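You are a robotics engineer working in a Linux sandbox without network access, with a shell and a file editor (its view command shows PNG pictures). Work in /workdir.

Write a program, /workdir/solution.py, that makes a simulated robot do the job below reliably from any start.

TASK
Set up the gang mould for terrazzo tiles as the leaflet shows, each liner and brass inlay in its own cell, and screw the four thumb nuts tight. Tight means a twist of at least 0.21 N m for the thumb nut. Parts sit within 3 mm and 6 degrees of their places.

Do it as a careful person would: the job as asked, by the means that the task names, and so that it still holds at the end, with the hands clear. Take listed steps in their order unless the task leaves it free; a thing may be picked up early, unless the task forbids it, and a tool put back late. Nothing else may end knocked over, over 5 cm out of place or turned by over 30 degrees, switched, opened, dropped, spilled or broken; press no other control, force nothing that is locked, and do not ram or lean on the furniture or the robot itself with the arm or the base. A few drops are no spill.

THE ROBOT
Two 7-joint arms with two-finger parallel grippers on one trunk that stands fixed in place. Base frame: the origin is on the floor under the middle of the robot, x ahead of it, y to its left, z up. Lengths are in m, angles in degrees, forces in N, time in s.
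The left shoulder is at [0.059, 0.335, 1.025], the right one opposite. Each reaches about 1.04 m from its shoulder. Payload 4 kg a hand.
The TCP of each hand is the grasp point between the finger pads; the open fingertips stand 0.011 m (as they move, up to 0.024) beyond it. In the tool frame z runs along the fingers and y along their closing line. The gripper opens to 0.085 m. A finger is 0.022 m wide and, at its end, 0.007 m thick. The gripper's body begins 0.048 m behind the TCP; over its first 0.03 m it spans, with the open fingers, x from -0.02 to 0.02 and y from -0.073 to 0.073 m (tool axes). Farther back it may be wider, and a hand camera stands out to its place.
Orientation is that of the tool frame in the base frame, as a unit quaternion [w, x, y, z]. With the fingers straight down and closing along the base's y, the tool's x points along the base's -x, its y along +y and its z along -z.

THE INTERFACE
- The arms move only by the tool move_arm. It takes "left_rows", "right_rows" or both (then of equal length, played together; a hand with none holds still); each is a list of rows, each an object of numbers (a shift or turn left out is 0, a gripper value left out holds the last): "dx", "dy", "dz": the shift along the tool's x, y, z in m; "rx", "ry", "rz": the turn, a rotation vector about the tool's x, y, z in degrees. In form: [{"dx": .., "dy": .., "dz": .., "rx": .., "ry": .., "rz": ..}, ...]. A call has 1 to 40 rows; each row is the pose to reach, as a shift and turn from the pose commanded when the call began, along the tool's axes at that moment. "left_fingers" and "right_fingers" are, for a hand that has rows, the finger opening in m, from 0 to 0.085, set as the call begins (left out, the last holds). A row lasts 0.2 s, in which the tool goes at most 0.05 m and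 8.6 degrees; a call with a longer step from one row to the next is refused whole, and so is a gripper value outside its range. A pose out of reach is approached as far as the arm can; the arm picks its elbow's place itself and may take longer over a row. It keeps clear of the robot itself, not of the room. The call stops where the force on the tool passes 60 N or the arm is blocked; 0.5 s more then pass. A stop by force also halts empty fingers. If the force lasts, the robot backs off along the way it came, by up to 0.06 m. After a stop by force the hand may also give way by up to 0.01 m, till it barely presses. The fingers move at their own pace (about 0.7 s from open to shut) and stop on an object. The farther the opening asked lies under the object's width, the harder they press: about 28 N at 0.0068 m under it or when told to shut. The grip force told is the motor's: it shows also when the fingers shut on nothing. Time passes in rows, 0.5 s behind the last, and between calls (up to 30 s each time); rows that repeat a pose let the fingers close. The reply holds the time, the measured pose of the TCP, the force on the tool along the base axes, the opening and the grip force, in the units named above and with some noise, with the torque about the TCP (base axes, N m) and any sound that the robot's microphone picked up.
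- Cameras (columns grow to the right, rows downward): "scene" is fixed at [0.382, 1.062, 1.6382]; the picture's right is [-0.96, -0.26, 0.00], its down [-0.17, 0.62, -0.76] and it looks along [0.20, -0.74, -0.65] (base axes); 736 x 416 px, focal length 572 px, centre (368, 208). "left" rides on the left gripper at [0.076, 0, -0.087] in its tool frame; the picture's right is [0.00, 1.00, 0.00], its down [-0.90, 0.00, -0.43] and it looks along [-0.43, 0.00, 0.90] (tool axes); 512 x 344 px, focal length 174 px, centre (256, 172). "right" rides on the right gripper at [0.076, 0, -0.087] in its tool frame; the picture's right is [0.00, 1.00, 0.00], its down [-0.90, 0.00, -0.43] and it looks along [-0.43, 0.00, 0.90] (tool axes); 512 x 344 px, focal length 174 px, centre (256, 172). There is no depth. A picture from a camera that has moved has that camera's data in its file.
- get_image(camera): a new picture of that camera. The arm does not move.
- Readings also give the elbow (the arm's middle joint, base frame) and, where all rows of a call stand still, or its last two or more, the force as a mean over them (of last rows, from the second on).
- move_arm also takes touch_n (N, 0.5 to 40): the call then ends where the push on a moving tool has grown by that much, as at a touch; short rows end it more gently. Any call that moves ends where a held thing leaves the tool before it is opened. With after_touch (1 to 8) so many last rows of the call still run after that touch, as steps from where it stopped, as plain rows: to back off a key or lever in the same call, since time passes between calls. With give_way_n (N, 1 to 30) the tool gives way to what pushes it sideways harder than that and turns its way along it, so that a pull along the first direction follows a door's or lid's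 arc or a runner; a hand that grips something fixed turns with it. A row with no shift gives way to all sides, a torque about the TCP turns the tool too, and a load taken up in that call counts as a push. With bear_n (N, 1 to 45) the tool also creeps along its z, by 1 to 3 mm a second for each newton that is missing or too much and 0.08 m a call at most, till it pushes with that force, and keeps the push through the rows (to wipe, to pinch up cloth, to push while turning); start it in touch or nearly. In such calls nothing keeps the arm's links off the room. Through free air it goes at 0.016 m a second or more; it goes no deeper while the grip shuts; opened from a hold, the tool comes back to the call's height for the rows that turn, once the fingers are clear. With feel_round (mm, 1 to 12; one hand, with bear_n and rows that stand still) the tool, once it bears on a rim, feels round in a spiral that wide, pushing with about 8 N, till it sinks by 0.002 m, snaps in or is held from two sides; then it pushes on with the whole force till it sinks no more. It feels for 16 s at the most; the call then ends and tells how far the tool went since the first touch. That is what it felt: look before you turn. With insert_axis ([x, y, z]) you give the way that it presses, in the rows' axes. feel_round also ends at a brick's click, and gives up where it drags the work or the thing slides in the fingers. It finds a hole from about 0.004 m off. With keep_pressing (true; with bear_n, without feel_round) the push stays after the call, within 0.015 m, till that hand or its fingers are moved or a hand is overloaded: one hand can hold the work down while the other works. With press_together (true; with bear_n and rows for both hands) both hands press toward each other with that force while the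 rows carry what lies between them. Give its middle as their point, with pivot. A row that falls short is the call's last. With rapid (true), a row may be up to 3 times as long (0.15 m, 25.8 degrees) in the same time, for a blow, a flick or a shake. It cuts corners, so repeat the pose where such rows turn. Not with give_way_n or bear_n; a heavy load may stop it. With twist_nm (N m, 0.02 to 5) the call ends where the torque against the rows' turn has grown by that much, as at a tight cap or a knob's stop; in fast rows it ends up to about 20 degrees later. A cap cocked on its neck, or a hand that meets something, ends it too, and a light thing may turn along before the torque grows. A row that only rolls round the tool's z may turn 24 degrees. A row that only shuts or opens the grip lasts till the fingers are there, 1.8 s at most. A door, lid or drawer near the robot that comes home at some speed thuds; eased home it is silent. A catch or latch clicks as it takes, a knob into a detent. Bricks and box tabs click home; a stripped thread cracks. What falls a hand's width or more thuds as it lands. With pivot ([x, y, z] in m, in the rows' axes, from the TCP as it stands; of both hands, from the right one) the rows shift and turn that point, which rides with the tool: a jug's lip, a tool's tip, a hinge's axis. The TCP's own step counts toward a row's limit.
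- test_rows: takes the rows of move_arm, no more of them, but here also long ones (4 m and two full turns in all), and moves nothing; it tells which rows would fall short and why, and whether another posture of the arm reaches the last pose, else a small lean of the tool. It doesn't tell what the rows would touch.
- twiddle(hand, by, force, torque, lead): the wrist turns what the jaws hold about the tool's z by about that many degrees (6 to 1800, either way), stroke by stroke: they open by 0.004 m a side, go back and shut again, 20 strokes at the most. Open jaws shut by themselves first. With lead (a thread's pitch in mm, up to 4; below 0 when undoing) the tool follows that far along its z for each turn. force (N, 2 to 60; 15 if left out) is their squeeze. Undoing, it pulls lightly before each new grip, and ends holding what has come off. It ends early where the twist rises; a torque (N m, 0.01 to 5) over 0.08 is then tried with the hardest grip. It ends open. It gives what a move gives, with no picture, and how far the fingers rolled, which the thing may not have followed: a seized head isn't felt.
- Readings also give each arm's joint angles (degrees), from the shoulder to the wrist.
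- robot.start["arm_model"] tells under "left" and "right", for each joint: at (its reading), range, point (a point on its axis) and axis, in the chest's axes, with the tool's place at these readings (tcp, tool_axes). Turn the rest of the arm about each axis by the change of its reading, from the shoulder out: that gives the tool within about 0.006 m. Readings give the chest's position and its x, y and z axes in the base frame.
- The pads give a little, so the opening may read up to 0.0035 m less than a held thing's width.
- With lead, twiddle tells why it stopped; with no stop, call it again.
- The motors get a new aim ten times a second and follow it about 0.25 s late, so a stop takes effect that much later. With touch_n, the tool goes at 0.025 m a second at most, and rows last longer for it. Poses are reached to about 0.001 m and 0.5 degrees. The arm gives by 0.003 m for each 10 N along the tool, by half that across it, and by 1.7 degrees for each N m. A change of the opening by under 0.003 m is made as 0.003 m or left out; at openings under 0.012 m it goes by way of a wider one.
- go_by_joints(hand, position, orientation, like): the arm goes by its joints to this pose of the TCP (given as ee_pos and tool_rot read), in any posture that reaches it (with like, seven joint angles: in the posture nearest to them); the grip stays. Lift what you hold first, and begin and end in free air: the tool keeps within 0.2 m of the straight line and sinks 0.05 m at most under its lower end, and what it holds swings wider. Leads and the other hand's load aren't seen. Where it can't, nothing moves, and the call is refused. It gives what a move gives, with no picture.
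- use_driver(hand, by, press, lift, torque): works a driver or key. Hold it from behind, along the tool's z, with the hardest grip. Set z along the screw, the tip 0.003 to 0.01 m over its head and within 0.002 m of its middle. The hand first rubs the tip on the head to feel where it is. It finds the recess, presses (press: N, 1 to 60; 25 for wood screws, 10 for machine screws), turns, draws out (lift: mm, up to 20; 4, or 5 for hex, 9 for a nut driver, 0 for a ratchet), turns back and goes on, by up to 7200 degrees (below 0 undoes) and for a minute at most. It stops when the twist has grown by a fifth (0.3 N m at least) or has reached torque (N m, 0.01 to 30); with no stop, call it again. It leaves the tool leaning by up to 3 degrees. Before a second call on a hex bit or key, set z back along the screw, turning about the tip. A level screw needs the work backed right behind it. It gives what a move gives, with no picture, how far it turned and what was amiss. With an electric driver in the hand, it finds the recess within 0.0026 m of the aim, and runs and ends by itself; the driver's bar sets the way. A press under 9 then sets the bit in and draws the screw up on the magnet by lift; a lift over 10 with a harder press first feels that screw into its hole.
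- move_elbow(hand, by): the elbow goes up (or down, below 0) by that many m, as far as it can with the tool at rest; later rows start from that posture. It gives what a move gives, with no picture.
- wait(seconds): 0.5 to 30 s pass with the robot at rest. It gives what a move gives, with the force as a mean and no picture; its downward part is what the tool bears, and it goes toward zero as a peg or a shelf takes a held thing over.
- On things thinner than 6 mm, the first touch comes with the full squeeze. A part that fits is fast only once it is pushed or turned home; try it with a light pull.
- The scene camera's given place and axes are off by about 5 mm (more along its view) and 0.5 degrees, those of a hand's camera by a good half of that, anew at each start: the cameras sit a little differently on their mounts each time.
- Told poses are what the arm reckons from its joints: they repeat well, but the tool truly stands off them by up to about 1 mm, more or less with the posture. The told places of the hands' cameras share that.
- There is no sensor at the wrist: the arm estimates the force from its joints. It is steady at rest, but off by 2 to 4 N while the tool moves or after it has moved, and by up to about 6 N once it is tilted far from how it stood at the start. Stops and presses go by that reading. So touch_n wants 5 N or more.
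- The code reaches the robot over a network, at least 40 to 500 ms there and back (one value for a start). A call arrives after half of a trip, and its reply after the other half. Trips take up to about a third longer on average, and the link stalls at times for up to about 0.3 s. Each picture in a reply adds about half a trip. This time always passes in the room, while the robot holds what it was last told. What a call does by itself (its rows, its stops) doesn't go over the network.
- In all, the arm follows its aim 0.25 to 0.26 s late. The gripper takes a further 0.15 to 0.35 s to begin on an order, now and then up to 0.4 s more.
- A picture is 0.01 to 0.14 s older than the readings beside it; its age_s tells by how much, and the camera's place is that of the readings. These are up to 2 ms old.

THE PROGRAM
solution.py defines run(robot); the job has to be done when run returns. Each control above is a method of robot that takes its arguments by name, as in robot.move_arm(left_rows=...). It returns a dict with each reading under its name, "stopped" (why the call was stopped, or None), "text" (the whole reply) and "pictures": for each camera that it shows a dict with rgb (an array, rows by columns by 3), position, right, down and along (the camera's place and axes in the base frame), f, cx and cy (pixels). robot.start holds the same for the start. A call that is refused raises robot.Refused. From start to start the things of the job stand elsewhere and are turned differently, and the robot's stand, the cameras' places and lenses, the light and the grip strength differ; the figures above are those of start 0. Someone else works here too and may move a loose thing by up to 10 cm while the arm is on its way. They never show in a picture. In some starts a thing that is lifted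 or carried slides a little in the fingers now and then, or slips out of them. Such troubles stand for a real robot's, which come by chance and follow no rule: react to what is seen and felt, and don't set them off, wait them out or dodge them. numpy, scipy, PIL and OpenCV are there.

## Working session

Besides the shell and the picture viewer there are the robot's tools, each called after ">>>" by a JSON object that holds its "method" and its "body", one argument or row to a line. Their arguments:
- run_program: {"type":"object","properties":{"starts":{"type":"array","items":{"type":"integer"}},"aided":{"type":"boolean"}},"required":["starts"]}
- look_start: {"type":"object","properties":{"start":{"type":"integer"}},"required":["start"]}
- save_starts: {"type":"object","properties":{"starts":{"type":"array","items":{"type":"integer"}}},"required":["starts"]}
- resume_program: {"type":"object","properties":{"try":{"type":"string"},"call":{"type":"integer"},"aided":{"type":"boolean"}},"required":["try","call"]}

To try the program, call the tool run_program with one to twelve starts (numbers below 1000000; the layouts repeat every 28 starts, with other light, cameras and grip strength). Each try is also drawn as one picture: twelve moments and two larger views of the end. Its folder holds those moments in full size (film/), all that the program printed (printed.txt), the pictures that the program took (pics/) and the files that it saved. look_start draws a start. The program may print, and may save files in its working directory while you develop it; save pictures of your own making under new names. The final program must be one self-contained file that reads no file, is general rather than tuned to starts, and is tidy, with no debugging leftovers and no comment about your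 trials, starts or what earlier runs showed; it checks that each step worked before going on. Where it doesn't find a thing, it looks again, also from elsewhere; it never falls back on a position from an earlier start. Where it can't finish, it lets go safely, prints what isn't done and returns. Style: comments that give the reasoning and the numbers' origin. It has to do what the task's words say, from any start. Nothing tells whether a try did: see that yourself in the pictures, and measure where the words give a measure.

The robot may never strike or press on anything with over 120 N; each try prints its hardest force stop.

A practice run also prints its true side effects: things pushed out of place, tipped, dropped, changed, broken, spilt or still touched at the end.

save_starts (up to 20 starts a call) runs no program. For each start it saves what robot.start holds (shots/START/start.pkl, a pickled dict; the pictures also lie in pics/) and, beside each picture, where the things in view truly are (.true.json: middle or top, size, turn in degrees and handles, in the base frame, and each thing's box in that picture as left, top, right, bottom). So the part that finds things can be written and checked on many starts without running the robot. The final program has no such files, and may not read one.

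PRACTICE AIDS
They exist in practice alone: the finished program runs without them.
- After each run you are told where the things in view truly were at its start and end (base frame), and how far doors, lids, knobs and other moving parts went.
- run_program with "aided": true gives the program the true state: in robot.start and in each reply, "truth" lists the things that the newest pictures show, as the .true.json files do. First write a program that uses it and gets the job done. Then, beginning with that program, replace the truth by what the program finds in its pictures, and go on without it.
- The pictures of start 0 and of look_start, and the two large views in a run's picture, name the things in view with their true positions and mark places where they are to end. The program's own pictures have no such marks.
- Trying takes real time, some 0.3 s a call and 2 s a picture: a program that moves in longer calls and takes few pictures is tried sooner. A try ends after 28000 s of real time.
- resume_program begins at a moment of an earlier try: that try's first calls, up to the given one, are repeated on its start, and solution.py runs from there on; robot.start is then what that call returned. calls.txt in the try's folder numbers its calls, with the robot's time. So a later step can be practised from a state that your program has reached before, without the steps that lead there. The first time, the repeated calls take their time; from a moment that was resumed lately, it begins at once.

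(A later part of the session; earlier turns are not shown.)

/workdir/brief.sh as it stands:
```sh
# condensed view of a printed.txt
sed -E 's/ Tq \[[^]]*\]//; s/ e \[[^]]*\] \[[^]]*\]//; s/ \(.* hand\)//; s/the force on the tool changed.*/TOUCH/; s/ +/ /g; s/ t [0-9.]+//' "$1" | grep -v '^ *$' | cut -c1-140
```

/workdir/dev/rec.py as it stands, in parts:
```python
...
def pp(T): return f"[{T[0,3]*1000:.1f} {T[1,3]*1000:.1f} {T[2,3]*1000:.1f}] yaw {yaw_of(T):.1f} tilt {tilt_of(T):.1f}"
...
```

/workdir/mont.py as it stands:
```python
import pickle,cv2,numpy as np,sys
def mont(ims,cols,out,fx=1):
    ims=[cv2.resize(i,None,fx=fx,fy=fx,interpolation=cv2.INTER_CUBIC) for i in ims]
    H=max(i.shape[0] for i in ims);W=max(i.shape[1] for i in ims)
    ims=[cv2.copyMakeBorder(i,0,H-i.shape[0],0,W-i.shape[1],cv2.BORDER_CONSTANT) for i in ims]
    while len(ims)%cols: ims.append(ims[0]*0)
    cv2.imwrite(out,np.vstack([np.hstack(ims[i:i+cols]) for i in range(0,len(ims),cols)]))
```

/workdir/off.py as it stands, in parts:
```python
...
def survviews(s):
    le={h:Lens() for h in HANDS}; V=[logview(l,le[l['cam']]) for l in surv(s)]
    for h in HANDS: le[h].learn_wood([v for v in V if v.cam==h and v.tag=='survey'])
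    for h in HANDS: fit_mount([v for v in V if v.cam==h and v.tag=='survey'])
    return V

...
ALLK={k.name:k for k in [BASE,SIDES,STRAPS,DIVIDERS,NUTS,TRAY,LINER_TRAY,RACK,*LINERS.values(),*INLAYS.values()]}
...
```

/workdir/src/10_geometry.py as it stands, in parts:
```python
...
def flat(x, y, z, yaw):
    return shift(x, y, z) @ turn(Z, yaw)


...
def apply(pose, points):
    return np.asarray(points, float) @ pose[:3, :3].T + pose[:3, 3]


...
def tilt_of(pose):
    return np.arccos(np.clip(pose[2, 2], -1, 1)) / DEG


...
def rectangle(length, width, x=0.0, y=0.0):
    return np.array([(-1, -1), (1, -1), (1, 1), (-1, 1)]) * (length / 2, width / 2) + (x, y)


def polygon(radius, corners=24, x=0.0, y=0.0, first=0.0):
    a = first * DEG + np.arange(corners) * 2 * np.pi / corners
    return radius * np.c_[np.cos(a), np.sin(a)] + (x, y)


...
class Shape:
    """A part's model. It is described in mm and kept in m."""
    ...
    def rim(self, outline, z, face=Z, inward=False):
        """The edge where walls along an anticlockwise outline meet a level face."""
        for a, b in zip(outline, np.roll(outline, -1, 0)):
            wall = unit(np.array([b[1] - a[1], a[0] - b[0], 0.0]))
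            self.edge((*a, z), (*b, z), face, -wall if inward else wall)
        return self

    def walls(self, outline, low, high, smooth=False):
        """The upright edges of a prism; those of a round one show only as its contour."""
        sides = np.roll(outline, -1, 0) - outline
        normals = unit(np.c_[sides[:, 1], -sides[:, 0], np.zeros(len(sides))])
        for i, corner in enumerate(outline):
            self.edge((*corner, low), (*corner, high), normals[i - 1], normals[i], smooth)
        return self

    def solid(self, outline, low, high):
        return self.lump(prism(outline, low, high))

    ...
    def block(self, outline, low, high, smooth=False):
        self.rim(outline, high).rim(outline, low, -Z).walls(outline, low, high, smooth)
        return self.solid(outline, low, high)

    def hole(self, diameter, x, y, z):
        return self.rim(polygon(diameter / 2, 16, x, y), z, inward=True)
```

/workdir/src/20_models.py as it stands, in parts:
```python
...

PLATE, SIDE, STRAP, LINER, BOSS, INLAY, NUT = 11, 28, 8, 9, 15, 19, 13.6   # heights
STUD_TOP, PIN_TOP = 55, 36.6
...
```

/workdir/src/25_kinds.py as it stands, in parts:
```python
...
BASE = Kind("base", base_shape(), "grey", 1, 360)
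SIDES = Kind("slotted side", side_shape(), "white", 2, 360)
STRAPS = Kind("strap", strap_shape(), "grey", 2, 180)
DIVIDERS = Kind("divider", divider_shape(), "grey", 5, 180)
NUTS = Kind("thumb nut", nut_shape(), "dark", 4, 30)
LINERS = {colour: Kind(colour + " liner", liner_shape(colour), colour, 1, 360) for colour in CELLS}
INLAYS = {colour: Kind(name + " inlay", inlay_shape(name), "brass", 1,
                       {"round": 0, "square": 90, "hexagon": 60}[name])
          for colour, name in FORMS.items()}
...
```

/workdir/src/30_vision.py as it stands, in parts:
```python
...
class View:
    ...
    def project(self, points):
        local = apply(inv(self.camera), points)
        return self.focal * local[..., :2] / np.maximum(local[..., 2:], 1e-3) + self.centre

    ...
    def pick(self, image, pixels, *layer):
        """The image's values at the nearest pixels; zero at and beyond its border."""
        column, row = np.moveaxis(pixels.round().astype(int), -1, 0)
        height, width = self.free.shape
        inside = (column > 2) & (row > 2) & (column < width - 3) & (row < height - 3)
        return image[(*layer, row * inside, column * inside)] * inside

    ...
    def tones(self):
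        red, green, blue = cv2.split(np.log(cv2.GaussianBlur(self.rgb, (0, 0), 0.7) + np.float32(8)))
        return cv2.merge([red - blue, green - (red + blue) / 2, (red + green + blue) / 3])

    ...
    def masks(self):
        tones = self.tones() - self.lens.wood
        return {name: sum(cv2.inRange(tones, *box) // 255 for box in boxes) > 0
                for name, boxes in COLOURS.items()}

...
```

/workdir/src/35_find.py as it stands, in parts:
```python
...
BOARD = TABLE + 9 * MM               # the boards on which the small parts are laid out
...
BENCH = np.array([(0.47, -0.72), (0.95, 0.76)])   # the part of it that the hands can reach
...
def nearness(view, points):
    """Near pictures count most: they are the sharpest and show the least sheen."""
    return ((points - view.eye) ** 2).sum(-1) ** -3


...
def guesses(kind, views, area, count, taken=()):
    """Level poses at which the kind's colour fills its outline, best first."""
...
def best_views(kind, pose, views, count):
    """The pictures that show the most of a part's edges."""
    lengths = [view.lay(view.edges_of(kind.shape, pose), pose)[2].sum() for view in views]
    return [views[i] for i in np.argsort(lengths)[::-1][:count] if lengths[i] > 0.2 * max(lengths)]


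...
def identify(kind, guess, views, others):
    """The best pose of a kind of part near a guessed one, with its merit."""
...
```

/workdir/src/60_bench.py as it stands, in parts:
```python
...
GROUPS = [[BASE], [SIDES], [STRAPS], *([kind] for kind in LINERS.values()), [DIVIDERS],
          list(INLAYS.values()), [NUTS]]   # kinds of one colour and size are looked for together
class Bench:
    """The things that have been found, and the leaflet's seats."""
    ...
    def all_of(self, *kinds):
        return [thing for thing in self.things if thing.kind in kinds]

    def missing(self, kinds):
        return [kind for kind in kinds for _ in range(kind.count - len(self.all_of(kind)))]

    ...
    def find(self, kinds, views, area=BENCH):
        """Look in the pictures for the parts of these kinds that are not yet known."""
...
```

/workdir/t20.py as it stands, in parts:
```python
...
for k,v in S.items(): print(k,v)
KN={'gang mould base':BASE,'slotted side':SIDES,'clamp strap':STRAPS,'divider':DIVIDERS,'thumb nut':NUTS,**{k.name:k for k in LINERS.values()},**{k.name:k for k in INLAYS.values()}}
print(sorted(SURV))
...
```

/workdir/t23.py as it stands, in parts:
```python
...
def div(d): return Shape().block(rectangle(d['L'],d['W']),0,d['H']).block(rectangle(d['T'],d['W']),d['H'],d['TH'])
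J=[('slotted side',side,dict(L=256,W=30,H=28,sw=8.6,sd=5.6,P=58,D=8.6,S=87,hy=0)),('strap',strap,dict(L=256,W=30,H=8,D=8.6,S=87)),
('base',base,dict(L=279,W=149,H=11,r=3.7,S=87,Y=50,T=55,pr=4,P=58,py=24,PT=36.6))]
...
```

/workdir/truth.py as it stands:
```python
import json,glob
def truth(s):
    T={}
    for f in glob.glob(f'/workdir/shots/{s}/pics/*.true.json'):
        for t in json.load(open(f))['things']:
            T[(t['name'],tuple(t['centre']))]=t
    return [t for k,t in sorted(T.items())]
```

View /workdir/v/a.png

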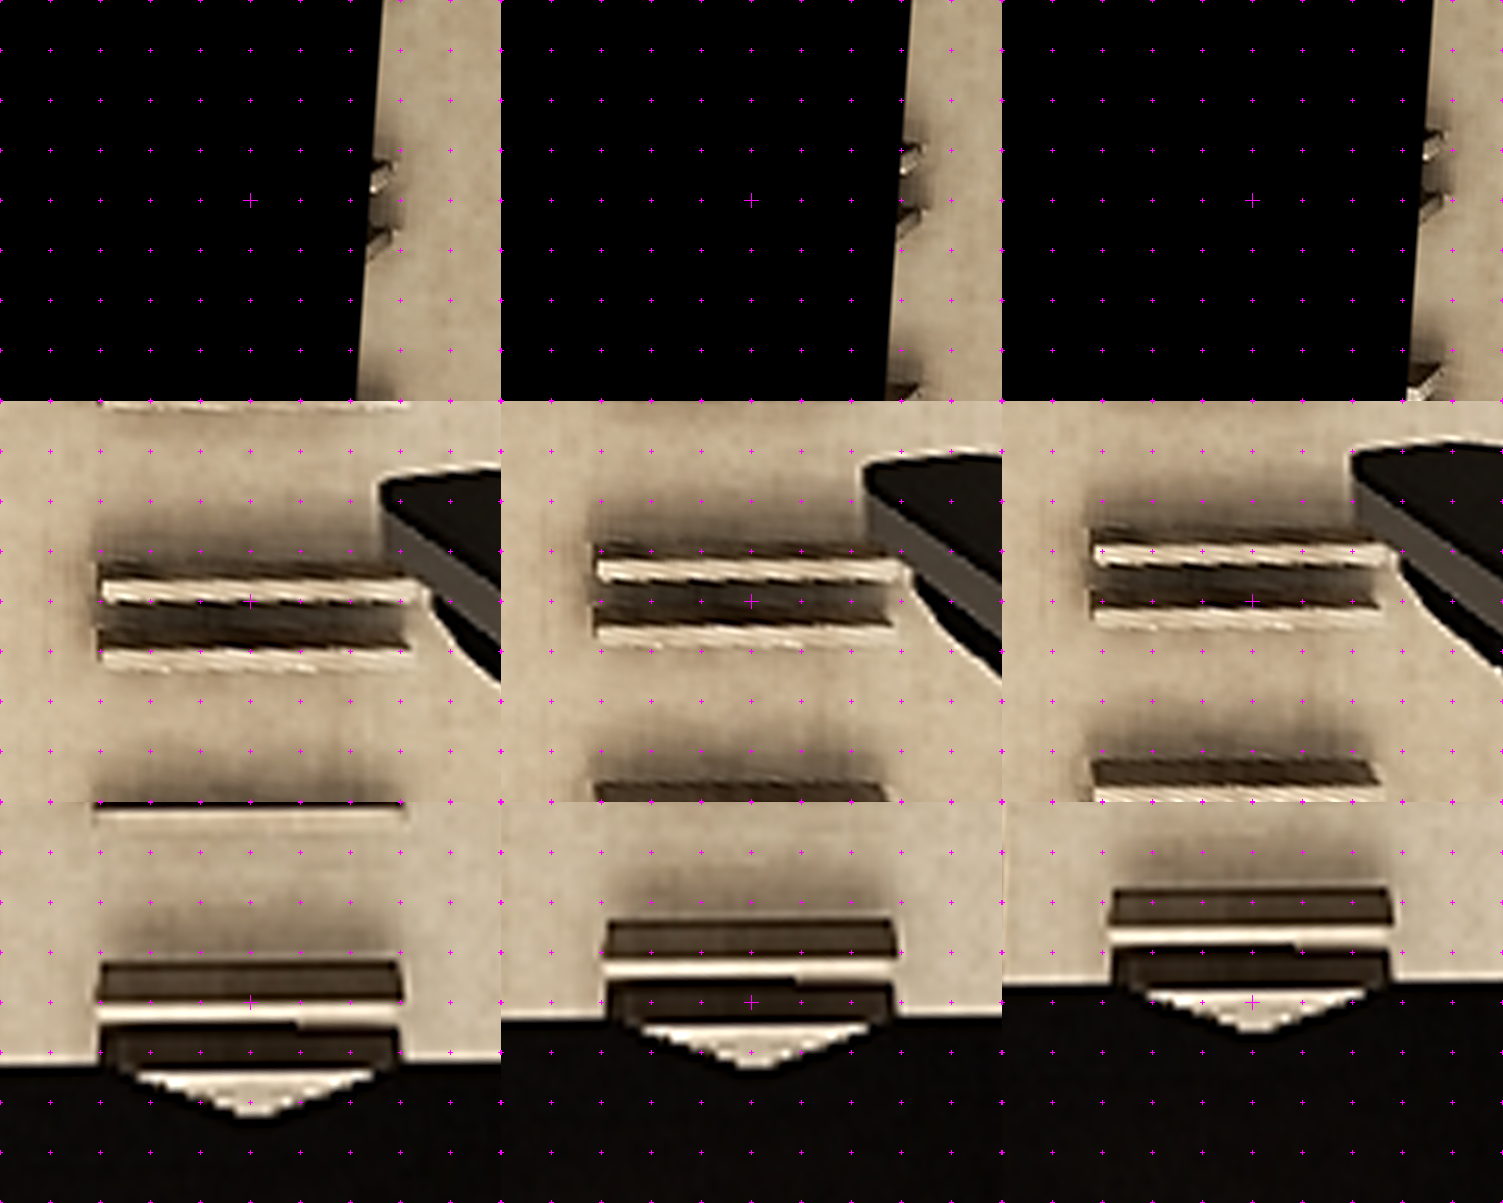

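```bash
cd /workdir && grep -rh "commanded pose" runs/*/printed.txt | cut -c1-400 | sort | uniq -c | sort -rn | head -8; python3 - <<'E'
import pickle
d=pickle.load(open('runs/014_start0/ck_nut.pkl','rb')); print(d['readings']['stopped']); print(d['readings']['text'])
E
bash brief.sh runs/014_start0/printed.txt | tail -8; grep -h "entry\|bottom\|set down\|above" runs/012_start0/printed.txt | cut -c1-150
```

```text
      1 move left [0.7544 0.0254 0.7793] err mm [-4.2 -0.2 -1. ] deg [-0.    0.63 -0.06] stopped in row 7 (left hand): the held thing left the tool; the commanded pose is now the measured one [] F [-1.0, 1.1, -0.7] w 0.048 J [35.2, 62.2, 16.3, 60.0, -4.0, 37.3, -28.3] t 73.4 0.8
      1 entry 46.6 l [771.1  57.1 829.6] e [0. 0. 0.] [0. 0. 0.] F [-2.2 -0.6  2.3] Tq [0.19, -0.42, 0.16] w 30.0 27.7 t 187.2 stopped in row 7 (left hand): the force on the tool changed by as much as was asked; the commanded pose now lies on the row's line, as far along as the tool got 
      1 entry 43.9 l [672.5  49.4 825.2] e [0. 0. 0.] [0. 0. 0.] F [ 0.4 -0.3 -0.9] Tq [0.02, -0.02, 0.09] w 30.0 27.6 t 235.6 stopped in row 9 (left hand): the force on the tool changed by as much as was asked; the commanded pose now lies on the row's line, as far along as the tool got 
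      1 entry 28.0 l [712.7 134.7 806.7] e [0. 0. 0.] [0. 0. 0.] F [1.2 1.6 0.2] Tq [-0.32, 0.02, 0.12] w 48.4 28.3 t 280.0 stopped in row 7 (left hand): the force on the tool changed by as much as was asked; the commanded pose now lies on the row's line, as far along as the tool got 
      1 bottom 46.0 l [770.4  55.9 829. ] e [0. 0. 0.] [0. 0. 0.] F [-2.5 -1.9  1.8] Tq [0.39, -0.42, 0.23] w 30.0 27.7 t 206.7 stopped in row 5 (left hand): the force on the tool changed by as much as was asked; the commanded pose now lies on the row's line, as far along as the tool got 
      1 bottom 43.2 l [670.6  47.5 824.5] e [0. 0. 0.] [0. 0. 0.] F [0.1 1.9 2.1] Tq [-0.32, -0.01, 0.01] w 30.0 28.4 t 255.1 stopped in row 5 (left hand): the force on the tool changed by as much as was asked; the commanded pose now lies on the row's line, as far along as the tool got 
      1 bottom 27.6 l [711.3 133.3 806.3] e [0. 0. 0.] [0. 0. 0.] F [ 0.2 -0.1  0.3] Tq [-0.01, -0.01, 0.04] w 48.4 28.4 t 299.3 stopped in row 4 (left hand): the force on the tool changed by as much as was asked; the commanded pose now lies on the row's line, as far along as the tool got 
      1 air 0.15 yaw -179.3 Tz -0.07 w 40.4 stopped in row 13 (left hand): the torque grew by the amount asked; the commanded pose is  
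stopped in row 10 (right hand): the force on the tool changed by as much as was asked; the commanded pose now lies on the row's line, as far along as the tool got
time_s: 774.0
left_ee_pos: [0.4992, 0.5199, 0.9483]
left_tool_rot: [0.001, 0.965, -0.26, 0.002]
left_force: [1.5, 0.2, -1.1]
left_ft_torque: [-0.15, 0.15, 0.13]
left_gripper_width: 0.0384
left_gripper_force: 0.1
left_joint angles: [-28.2, 28.1, -6.8, 88.3, 3.3, 63.7, 50.8]
left_elbow: [0.232, 0.428, 1.396]
right_ee_pos: [0.6673, 0.1283, 0.8247]
right_tool_rot: [-0.02, 0.981, 0.143, 0.129]
right_force: [-1.2, -1.7, 1.5]
right_ft_torque: [0.24, -0.03, 0.26]
right_gripper_width: 0.0296
right_gripper_force: 27.5
right_joint angles: [43.3, 65.2, 13.8, 39.7, -7.9, 61.9, -19.4]
right_elbow: [0.342, -0.072, 1.2]
right joints allow a turn about the tool's z of: [170.0, -210.0]
chest position: [0.0002, -0.0, 1.0249]
chest axes: [[1.0, 0.0, 0.0], [0.0, 1.0, 0.0], [0.0, 0.0, 1.0]]
stopped in row 10 (right hand): the force on the tool changed by as much as was asked; the commanded pose now lies on the row's line, as far along as the tool got
 plan thumb nut 1 right True 1.15 15.0 30.4 6.0 6.0
 refit thumb nut 0.6 [-0.19 -0.07 -0.54 0. -0. 0.15]
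gripped r [ 723.8 -408. 770. ] F [-0.5 -2.6 2.3] w 30.0 28.2 
 held 0.58 173.03 [ 0.94 0.02 -0.93 0.03 -0.29 -0.12]
 base 0.49 521.01 [-0.74 1.39 -1.14 -0.01 -0.11 0.22]
above r [667.9 127.5 827.6] F [ 0.5 -1.6 1.4] w 30.0 27.8 
entry 7.7 r [667.3 128.3 824.7] F [-1.2 -1.7 1.5] w 29.6 27.5 10: TOUCH
== checkpoint nut call 336 cpu 18
set down l [712.1  43.6 783.8] e [ 0.4 -0.3  1. ] [ 0.05 -0.06  0.23] F [ 0.4 -0.4  0.7] Tq [-0.15, -0.01, 0.21] w 30.0 27.4 t 159.1  
above l [771.4  48.  830.1] e [0.2 0.  0.1] [ 0.17 -0.03 -0.08] F [-1.9 -1.5  0.2] Tq [0.24, -0.36, 0.23] w 30.0 28.3 t 187.2  
entry 46.9 l [771.7  47.9 829.9] e [0. 0. 0.] [0. 0. 0.] F [-1.5 -1.8  2.7] Tq [0.23, -0.39, 0.23] w 30.0 28.2 t 189.4  7 (left hand): the force on th
bottom 2.6 l [773.   50.  785.6] e [0. 0. 0.] [0. 0. 0.] F [-3.8 -0.2  6.1] Tq [-0.39, -0.26, 0.35] w 30.0 27.7 t 198.7  
above l [671.4  41.5 828. ] e [-0.2  0.1  0.3] [ 0.01  0.14 -0.15] F [ 1.  -2.4 -1. ] Tq [0.33, 0.14, 0.17] w 30.0 28.0 t 227.3  
entry 38.7 l [672.3  41.3 819.2] e [ 0.3 -0.  -0.2] [-0.07  0.09 -0.05] F [ 0.1 -0.1  0.1] Tq [0.03, 0.03, 0.03] w 30.0 27.8 t 230.2  
bottom 0.7 l [672.8  41.3 781.2] e [0.7 0.  1.9] [-0.28  0.1  -0.11] F [ 0.4 -0.4  5.3] Tq [-0.2, -0.06, 0.26] w 30.0 27.5 t 235.6  
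above l [713.4 129.1 805.6] e [-0.4 -0.3 -0.4] [-0.12  0.2  -0.05] F [0.9 0.3 0.5] Tq [-0.17, 0.04, 0.06] w 48.4 27.4 t 258.4  
entry 20.3 l [714.2 129.7 798.1] e [ 0.1  0.2 -0.1] [-0.13  0.2  -0.04] F [ 1.3 -0.8  1.7] Tq [-0.07, 0.36, 0.09] w 48.4 28.0 t 261.1  
bottom 1.1 l [714.3 129.3 778.9] e [ 0.2 -0.1  2.2] [ 0.03 -0.04 -0.02] F [-1.4  0.7  6.1] Tq [0.05, 0.25, 0.02] w 48.4 27.5 t 264.7  
above l [720.9  71.3 803.4] e [-0.1  0.1 -0.3] [ 0.21 -0.14 -0.15] F [ 0.2 -0.3  1. ] Tq [0.05, -0.01, 0.03] w 48.4 28.1 t 296.0  
entry 21.0 l [721.2  71.4 796.2] e [0.1 0.1 0.3] [ 0.22 -0.13 -0.16] F [0.4 0.  1.6] Tq [0.12, 0.04, 0.07] w 48.4 27.5 t 298.7  
bottom 0.3 l [721.4  71.  775.5] e [ 0.2 -0.2  1.7] [ 0.14 -0.03 -0.07] F [-0.2  0.6  5.6] Tq [-0.03, -0.04, 0.17] w 48.4 27.6 t 302.2  
above l [733.8  13.3 806.7] e [-0.1 -0.1  0.1] [-0.06  0.24  0.04] F [ 1.2 -0.4  1.1] Tq [-0.12, 0.14, 0.29] w 48.4 28.7 t 325.7  
entry 23.8 l [734.   13.1 801.8] e [0. 0. 0.] [0. 0. 0.] F [-0.6  0.2  2.8] Tq [-0.02, -0.1, 0.2] w 48.4 27.9 t 328.6  9 (left hand): the force on the
bottom -1.6 l [733.4  13.4 776.4] e [0.2 0.  0.2] [-0.04 -0.13  0.08] F [1.1 2.  2.7] Tq [-0.48, -0.1, 0.14] w 48.4 27.8 t 335.3  
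above r [736.1 -43.3 803.8] e [ 0.1  0.3 -0.1] [ 0.02 -0.13 -0.17] F [-1.8 -1.9  0.1] Tq [0.18, -0.1, 0.21] w 48.4 27.4 t 363.0  
entry 21.1 r [735.8 -43.8 796.5] e [-0.2 -0.   0.4] [ 0.03 -0.12 -0.16] F [-0.4 -2.7 -0.4] Tq [0.41, 0.07, 0.2] w 48.4 27.7 t 365.7  
bottom -0.1 r [735.8 -43.6 775.3] e [-0.2  0.1  1.4] [ 0.19 -0.11  0.19] F [-0.7 -2.6  3. ] Tq [0.35, 0.02, 0.25] w 48.4 28.6 t 369.2  
```

```bash
cd /workdir && python3 - <<'E'
s=open('src/20_models.py').read()
i=s.index("PLATE, SIDE, STRAP")
s=s[:i]+'''PLATE, SIDE, STRAP, LINER, BOSS, INLAY, NUT = 11, 28, 8, 9, 15, 19, 14   # heights
STUD_TOP, PIN_TOP = 55, 36.5
STUDS = [(x, y) for y in (-50, 50) for x in (-87, 87)]
PITCH = 58              # from cell to cell
PIN_Y, BOSS_Y = 24, -8
BAR = (256, 30.2)       # outline of the sides and the straps
HOLE = 8.5              # diameter of all holes
HUB = 4                 # a nut's teeth begin this far above its foot
CELLS = {"red": -1.5, "blue": -0.5, "green": 0.5, "yellow": 1.5}   # leaflet, pins away
FORMS = {"red": "round", "blue": "square", "yellow": "hexagon"}
BOSSES = {"red": 28.1, "blue": 24.6, "yellow": 26.7}   # widths across the flats


def form(name, width, y=0.0):
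    """The outline of a boss or an inlay, by its width across the flats."""
    corners, first = {"round": (24, 0), "square": (4, 45), "hexagon": (6, 30)}[name]
    return polygon(width / 2 / np.cos(np.pi / corners), corners, 0, y, first)


def base_shape():
    shape = Shape().block(rectangle(279.4, 149.4), 0, PLATE)
    for x, y in STUDS:
        shape.block(polygon(3.7, 12, x, y), PLATE, STUD_TOP, smooth=True)
    for cell in CELLS.values():
        shape.block(polygon(4, 12, cell * PITCH, PIN_Y), PLATE, PIN_TOP, smooth=True)
    return shape


def side_shape():
    """The slots face +y."""
    corners, face, floor = rectangle(*BAR), BAR[1] / 2, 9.5
    slots = [(slot * PITCH + x, y) for slot in (2, 1, 0, -1, -2)
             for x, y in ((4.3, face), (4.3, floor), (-4.3, floor), (-4.3, face))]
    outline = np.r_[corners[:3], slots, corners[3:]]
    shape = Shape().rim(outline, SIDE).rim(outline, 0, -Z).walls(outline, 0, SIDE)
    shape.solid(rectangle(BAR[0], face + floor, 0, (floor - face) / 2), 0, SIDE)
    for low, high in ((-128, -120.3), (-111.7, -62.3), (-53.7, -4.3)):
        for s in (-1, 1):
            shape.solid(rectangle(high - low, BAR[1], s * (low + high) / 2), 0, SIDE)
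    for x, _ in STUDS[:2]:
        shape.hole(HOLE, x, 0, SIDE)
    return shape


def strap_shape():
    shape = Shape().block(rectangle(*BAR), 0, STRAP)
    for x, _ in STUDS[:2]:
        shape.hole(HOLE, x, 0, STRAP)
    return shape


def liner_shape(colour):
    shape = Shape().block(rectangle(48.2, 68.2), 0, LINER).hole(HOLE, 0, PIN_Y, LINER)
    if colour in FORMS:
        return shape.block(form(FORMS[colour], BOSSES[colour], BOSS_Y), LINER, BOSS, colour == "red")
    for rib in range(6):
        shape.block(rectangle(44, 3.6, 0, rib * 8.1 - 29.5), LINER, 11)
    return shape


def inlay_shape(name):
    outer = {"round": 33.3, "square": 30.4, "hexagon": 32.3}[name]
    shape = Shape().block(form(name, outer), 0, INLAY, name == "round")
    return shape.rim(form(name, outer - 4), INLAY, inward=True)


def divider_shape():
    return Shape().block(rectangle(78.8, 7.7), 0, 27.4).block(rectangle(33, 7.7), 27.4, 41)


def nut_shape():
    """A star of twelve teeth on a low hub."""
    teeth, gaps = polygon(15.4, 12), polygon(13.1, 12, first=15)
    star = np.stack([teeth, gaps], 1).reshape(-1, 2)
    shape = Shape().rim(star, NUT).rim(star, HUB, -Z).hole(HOLE, 0, 0, NUT)
    return shape.solid(gaps, 0, NUT)
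'''
open('src/20_models.py','w').write(s)
E
cat > t25.py <<'E'
from off import *
from truth import truth
import time
KN={'gang mould base':BASE,'slotted side':SIDES,'clamp strap':STRAPS,'divider':DIVIDERS,'thumb nut':NUTS,**{k.name:k for k in LINERS.values()},**{k.name:k for k in INLAYS.values()}}
for s in map(int,sys.argv[1:]):
    V=survviews(s); b=Bench(); sc={}; t0=time.time()
    Bench.find.__globals__['note']=lambda *a:sc.setdefault(a[1],[]).append(round(a[2],2))
    for kinds in GROUPS: b.find(kinds,V)
    bad=[]
    for t in truth(s%28):
        C=b.all_of(KN[t['name']])
        if not C: continue
        c=min(C,key=lambda c:np.linalg.norm(c.middle-t['centre'])); d=np.linalg.norm(c.middle-t['centre'])*1e3
        if d>2.8 or abs(tilt_of(c.pose)-t['tilt'])>3: bad.append((t['name'],round(d,1),round(tilt_of(c.pose)),t['tilt']))
    print(s,len(V),len(b.things),[k.name for G in GROUPS for k in b.missing(G)],bad,'low',{k:min(v).item() for k,v in sc.items() if min(v)<.33},round(time.time()-t0),flush=True)
E
(python3 t25.py 0 1 2 3 7 8 > o1.txt &  python3 t25.py 11 13 14 19 22 24 > o2.txt; wait); cat o1.txt o2.txt
```

```text
0 16 21 [] [('divider', np.float64(5.3), 0, 0), ('green liner', np.float64(3.5), 0, 0)] low {'divider': 0.32} 14
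1 16 20 ['yellow liner'] [('divider', np.float64(3.8), 0, 0), ('divider', np.float64(3.5), 0, 0), ('divider', np.float64(2.9), 0, 0)] low {} 15
2 16 21 [] [('red liner', np.float64(3.5), 0, 0), ('slotted side', np.float64(3.0), 0, 0), ('square inlay', np.float64(1.6), 30, 25)] low {'divider': 0.27} 14
3 16 21 [] [('divider', np.float64(5.6), 0, 0), ('hexagon inlay', np.float64(274.7), 0, 18), ('round inlay', np.float64(273.0), 25, 0)] low {'divider': 0.32} 13
7 16 21 [] [('divider', np.float64(3.7), 0, 0), ('divider', np.float64(3.2), 0, 0), ('divider', np.float64(3.6), 0, 0), ('green liner', np.float64(8.4), 0, 0), ('hexagon inlay', np.float64(6.3), 0, 0), ('round inlay', np.float64(4.0), 22, 24), ('square inlay', np.float64(3.8), 0, 0)] low {'divider': 0.23, 'thumb nut': 0.26} 14
8 12 21 [] [('divider', np.float64(2.8), 0, 0), ('round inlay', np.float64(2.8), 0, 0)] low {} 14
11 16 21 [] [('divider', np.float64(2.9), 0, 0), ('slotted side', np.float64(2.9), 0, 0)] low {} 14
13 16 19 ['round inlay', 'thumb nut'] [('blue liner', np.float64(3.2), 0, 0), ('clamp strap', np.float64(3.8), 0, 0), ('clamp strap', np.float64(3.2), 0, 0), ('divider', np.float64(3.9), 0, 0), ('divider', np.float64(4.7), 0, 0), ('divider', np.float64(5.2), 0, 0), ('green liner', np.float64(3.5), 0, 0), ('hexagon inlay', np.float64(2.9), 30, 24), ('slotted side', np.float64(3.3), 0, 0), ('square inlay', np.float64(3.9), 0, 0)] low {'divider': 0.23} 14
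14 16 18 ['yellow liner', 'thumb nut', 'thumb nut'] [('blue liner', np.float64(3.2), 0, 0), ('divider', np.float64(3.3), 0, 0), ('hexagon inlay', np.float64(4.9), 0, 0)] low {} 14
19 16 20 ['thumb nut'] [] low {'divider': 0.25} 14
22 16 21 [] [('hexagon inlay', np.float64(1036.0), 32, 0)] low {'hexagon inlay': 0.26} 14
24 12 21 [] [('divider', np.float64(2.9), 0, 0), ('divider', np.float64(3.0), 0, 0), ('green liner', np.float64(4.1), 0, 0), ('round inlay', np.float64(3.5), 24, 22), ('slotted side', np.float64(3.6), 0, 5), ('square inlay', np.float64(6.0), 0, 0)] low {'divider': 0.28} 14
```

```bash
cd /workdir && cat > t26.py <<'E'
from off import *
from truth import truth
def mosaic(V,z=0.76,res=0.001):
    xs=np.arange(.95,.45,-res); ys=np.arange(.7,-.7,-res)
    P=np.stack([*np.meshgrid(xs,ys,indexing='ij'),np.full((len(xs),len(ys)),z)],-1)
    best=np.zeros(P.shape[:2]); out=np.zeros((*P.shape[:2],3),np.uint8)
    for v in V:
        px=v.project(P); w=v.pick(v.free,px)*nearness(v,P); im=cv2.remap(v.rgb,px.astype(np.float32),None,cv2.INTER_LINEAR)
        m=w>best; out[m]=im[m]; best[m]=w[m]
    return out[...,::-1].copy()
def mark(im,things):
    for n,p in things:
        k=ALLK[n]; c=apply(p,k.corners); px=np.c_[(.7-c[:,1])*1000,(.95-c[:,0])*1000].astype(np.int32)
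        cv2.polylines(im,[cv2.convexHull(px)],True,(255,0,255),1)
    return im
if __name__=='__main__':
    D=pickle.load(open('found.pkl','rb'))
    mont([mark(mosaic(survviews(int(s))),D[int(s)])[40:480] for s in sys.argv[1:]],1,'v/a.png')
E
python3 t26.py 1 13 14 22
```

```text
(no output)
```

View /workdir/v/a.png

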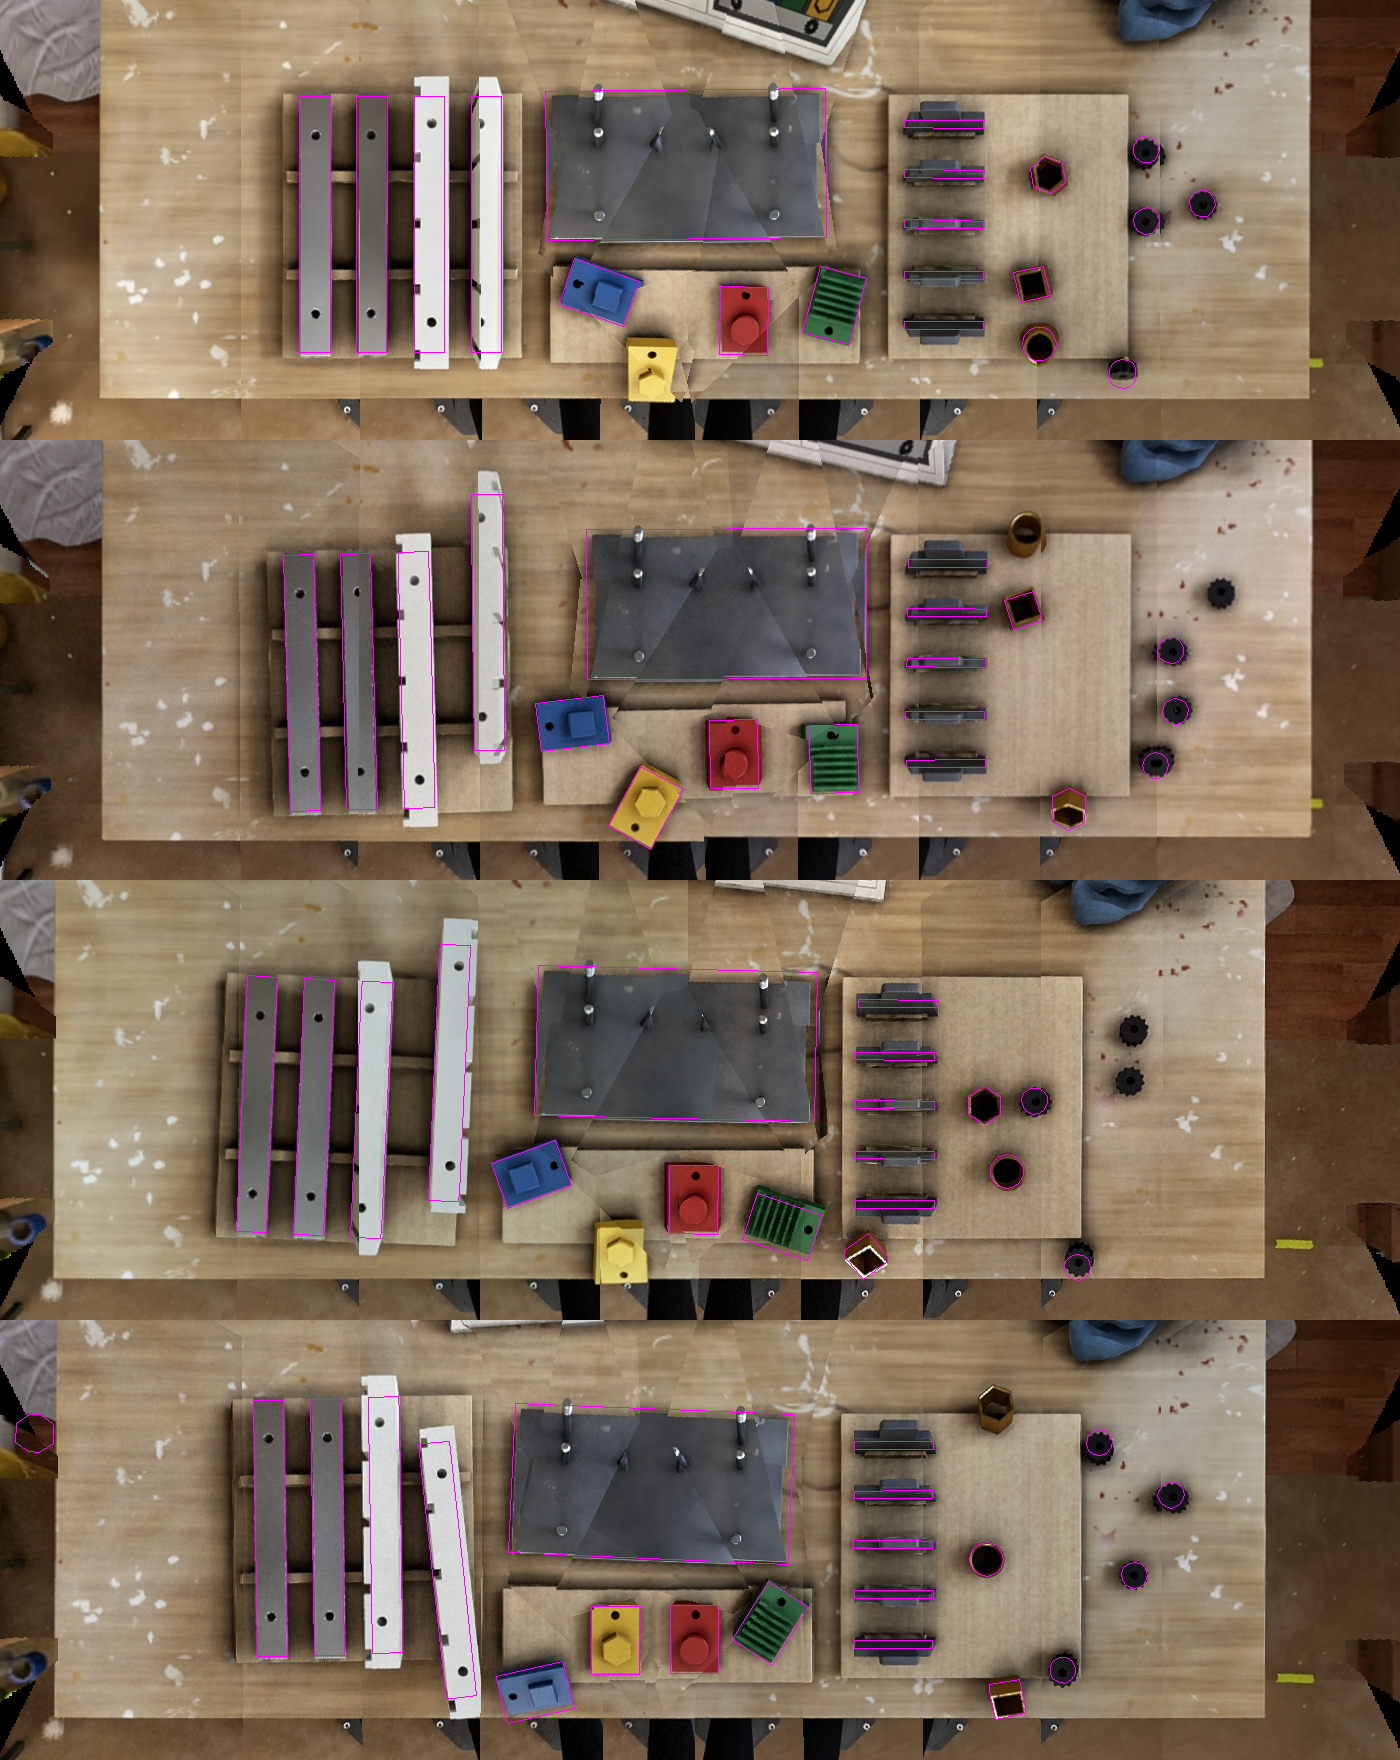

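```bash
cd /workdir && cat > t27.py <<'E'
from t26 import *
D=pickle.load(open('found.pkl','rb'))
C=[(1,LINERS['yellow'],.54,.048),(14,LINERS['yellow'],.54,.08),(13,INLAYS['red'],.815,-.325),(22,INLAYS['yellow'],.82,-.297),(13,NUTS,.757,-.52),(14,NUTS,.76,-.432),(14,NUTS,.71,-.43)]
ims=[]
for s,k,x,y in C:
    V=survviews(s); taken=[(ALLK[n],p) for n,p in D[s] if ALLK[n].colour!=k.colour]
    G=guesses(k,V,BENCH,8,taken); print(s,k.name,[(int(g[0,3]*1000),int(g[1,3]*1000)) for g in G])
    g=min(G,key=lambda g:np.hypot(g[0,3]-x,g[1,3]-y)) if G else flat(x,y,BOARD,0)
    if np.hypot(g[0,3]-x,g[1,3]-y)>.03: g=flat(x,y,BOARD,0)
    m,p=identify(k,g,V,()); print('   ',round(m,2),pp(p))
    for v in best_views(k,g,V,2):
        u=v.project(np.array([x,y,.755])).astype(int); sl=np.s_[max(u[1]-40,0):u[1]+40,max(u[0]-40,0):u[0]+40]
        ims.append(v.rgb[sl][...,::-1]); a=v.rgb[sl][...,::-1].copy(); a[v.masks[k.colour][sl]]=(255,0,255); ims.append(a)
        t=(v.tones()-v.lens.wood)[u[1]-4:u[1]+4,u[0]-4:u[0]+4].reshape(-1,3); print('    tone',np.median(t,0).round(2),v.lens.wood.round(2))
mont(ims,8,'v/a.png',2.3)
E
python3 t27.py
```

```text
1 yellow liner []
    0.11 [535.67 57.26 742.67] yaw -1.75 tilt 0.00
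    tone [0.58 0.25 0.01] [0.37 0.05 5.  ]
    tone [ 0.64  0.25 -0.05] [0.37 0.05 5.  ]
14 yellow liner []
    0.12 [542.67 89.80 747.92] yaw 2.03 tilt 15.23
    tone [0.38 0.23 0.43] [0.36 0.06 4.75]
    tone [-0.39 -0.04  0.62] [0.36 0.06 4.75]
13 round inlay [(546, -367), (742, -319), (788, 614), (488, 34), (634, 744), (748, 744), (812, -323), (556, -686)]
    0.41 [815.17 -324.81 749.26] yaw -0.00 tilt 0.00
    tone [ 0.3   0.01 -2.46] [0.28 0.01 5.05]
    tone [ 1.29  0.32 -1.  ] [0.36 0.03 4.86]
22 hexagon inlay [(670, -283), (536, -303), (490, 36), (606, 710), (818, -293), (794, 660), (556, -683), (494, -35)]
    0.47 [819.94 -295.11 748.78] yaw 40.36 tilt 0.00
    tone [ 0.22 -0.01 -2.14] [0.26 0.04 4.94]
    tone [ 0.65  0.13 -0.87] [0.26 0.04 4.94]
13 thumb nut [(758, -519), (590, -453), (640, -473), (698, -469), (486, 46), (498, -51), (498, -1), (938, -433)]
    0.51 [762.01 -520.86 737.40] yaw 18.09 tilt 0.00
    tone [-0.35 -0.07 -1.51] [0.28 0.01 5.05]
    tone [-0.43 -0.05 -0.51] [0.28 0.01 5.05]
14 thumb nut [(688, -333), (760, -431), (710, -427), (532, -375), (496, 42), (498, -53), (938, -381), (476, -39)]
    0.57 [765.65 -435.23 736.63] yaw 10.29 tilt 0.00
    tone [-0.37 -0.06 -1.47] [0.34 0.04 4.97]
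    tone [-0.44 -0.06 -0.3 ] [0.34 0.04 4.97]
14 thumb nut [(688, -333), (760, -431), (710, -427), (532, -375), (496, 42), (498, -53), (938, -381), (476, -39)]
    0.6 [711.08 -430.94 737.15] yaw -8.44 tilt 0.00
    tone [-0.34 -0.06 -2.1 ] [0.34 0.04 4.97]
    tone [-0.42 -0.06 -1.02] [0.34 0.04 4.97]
```

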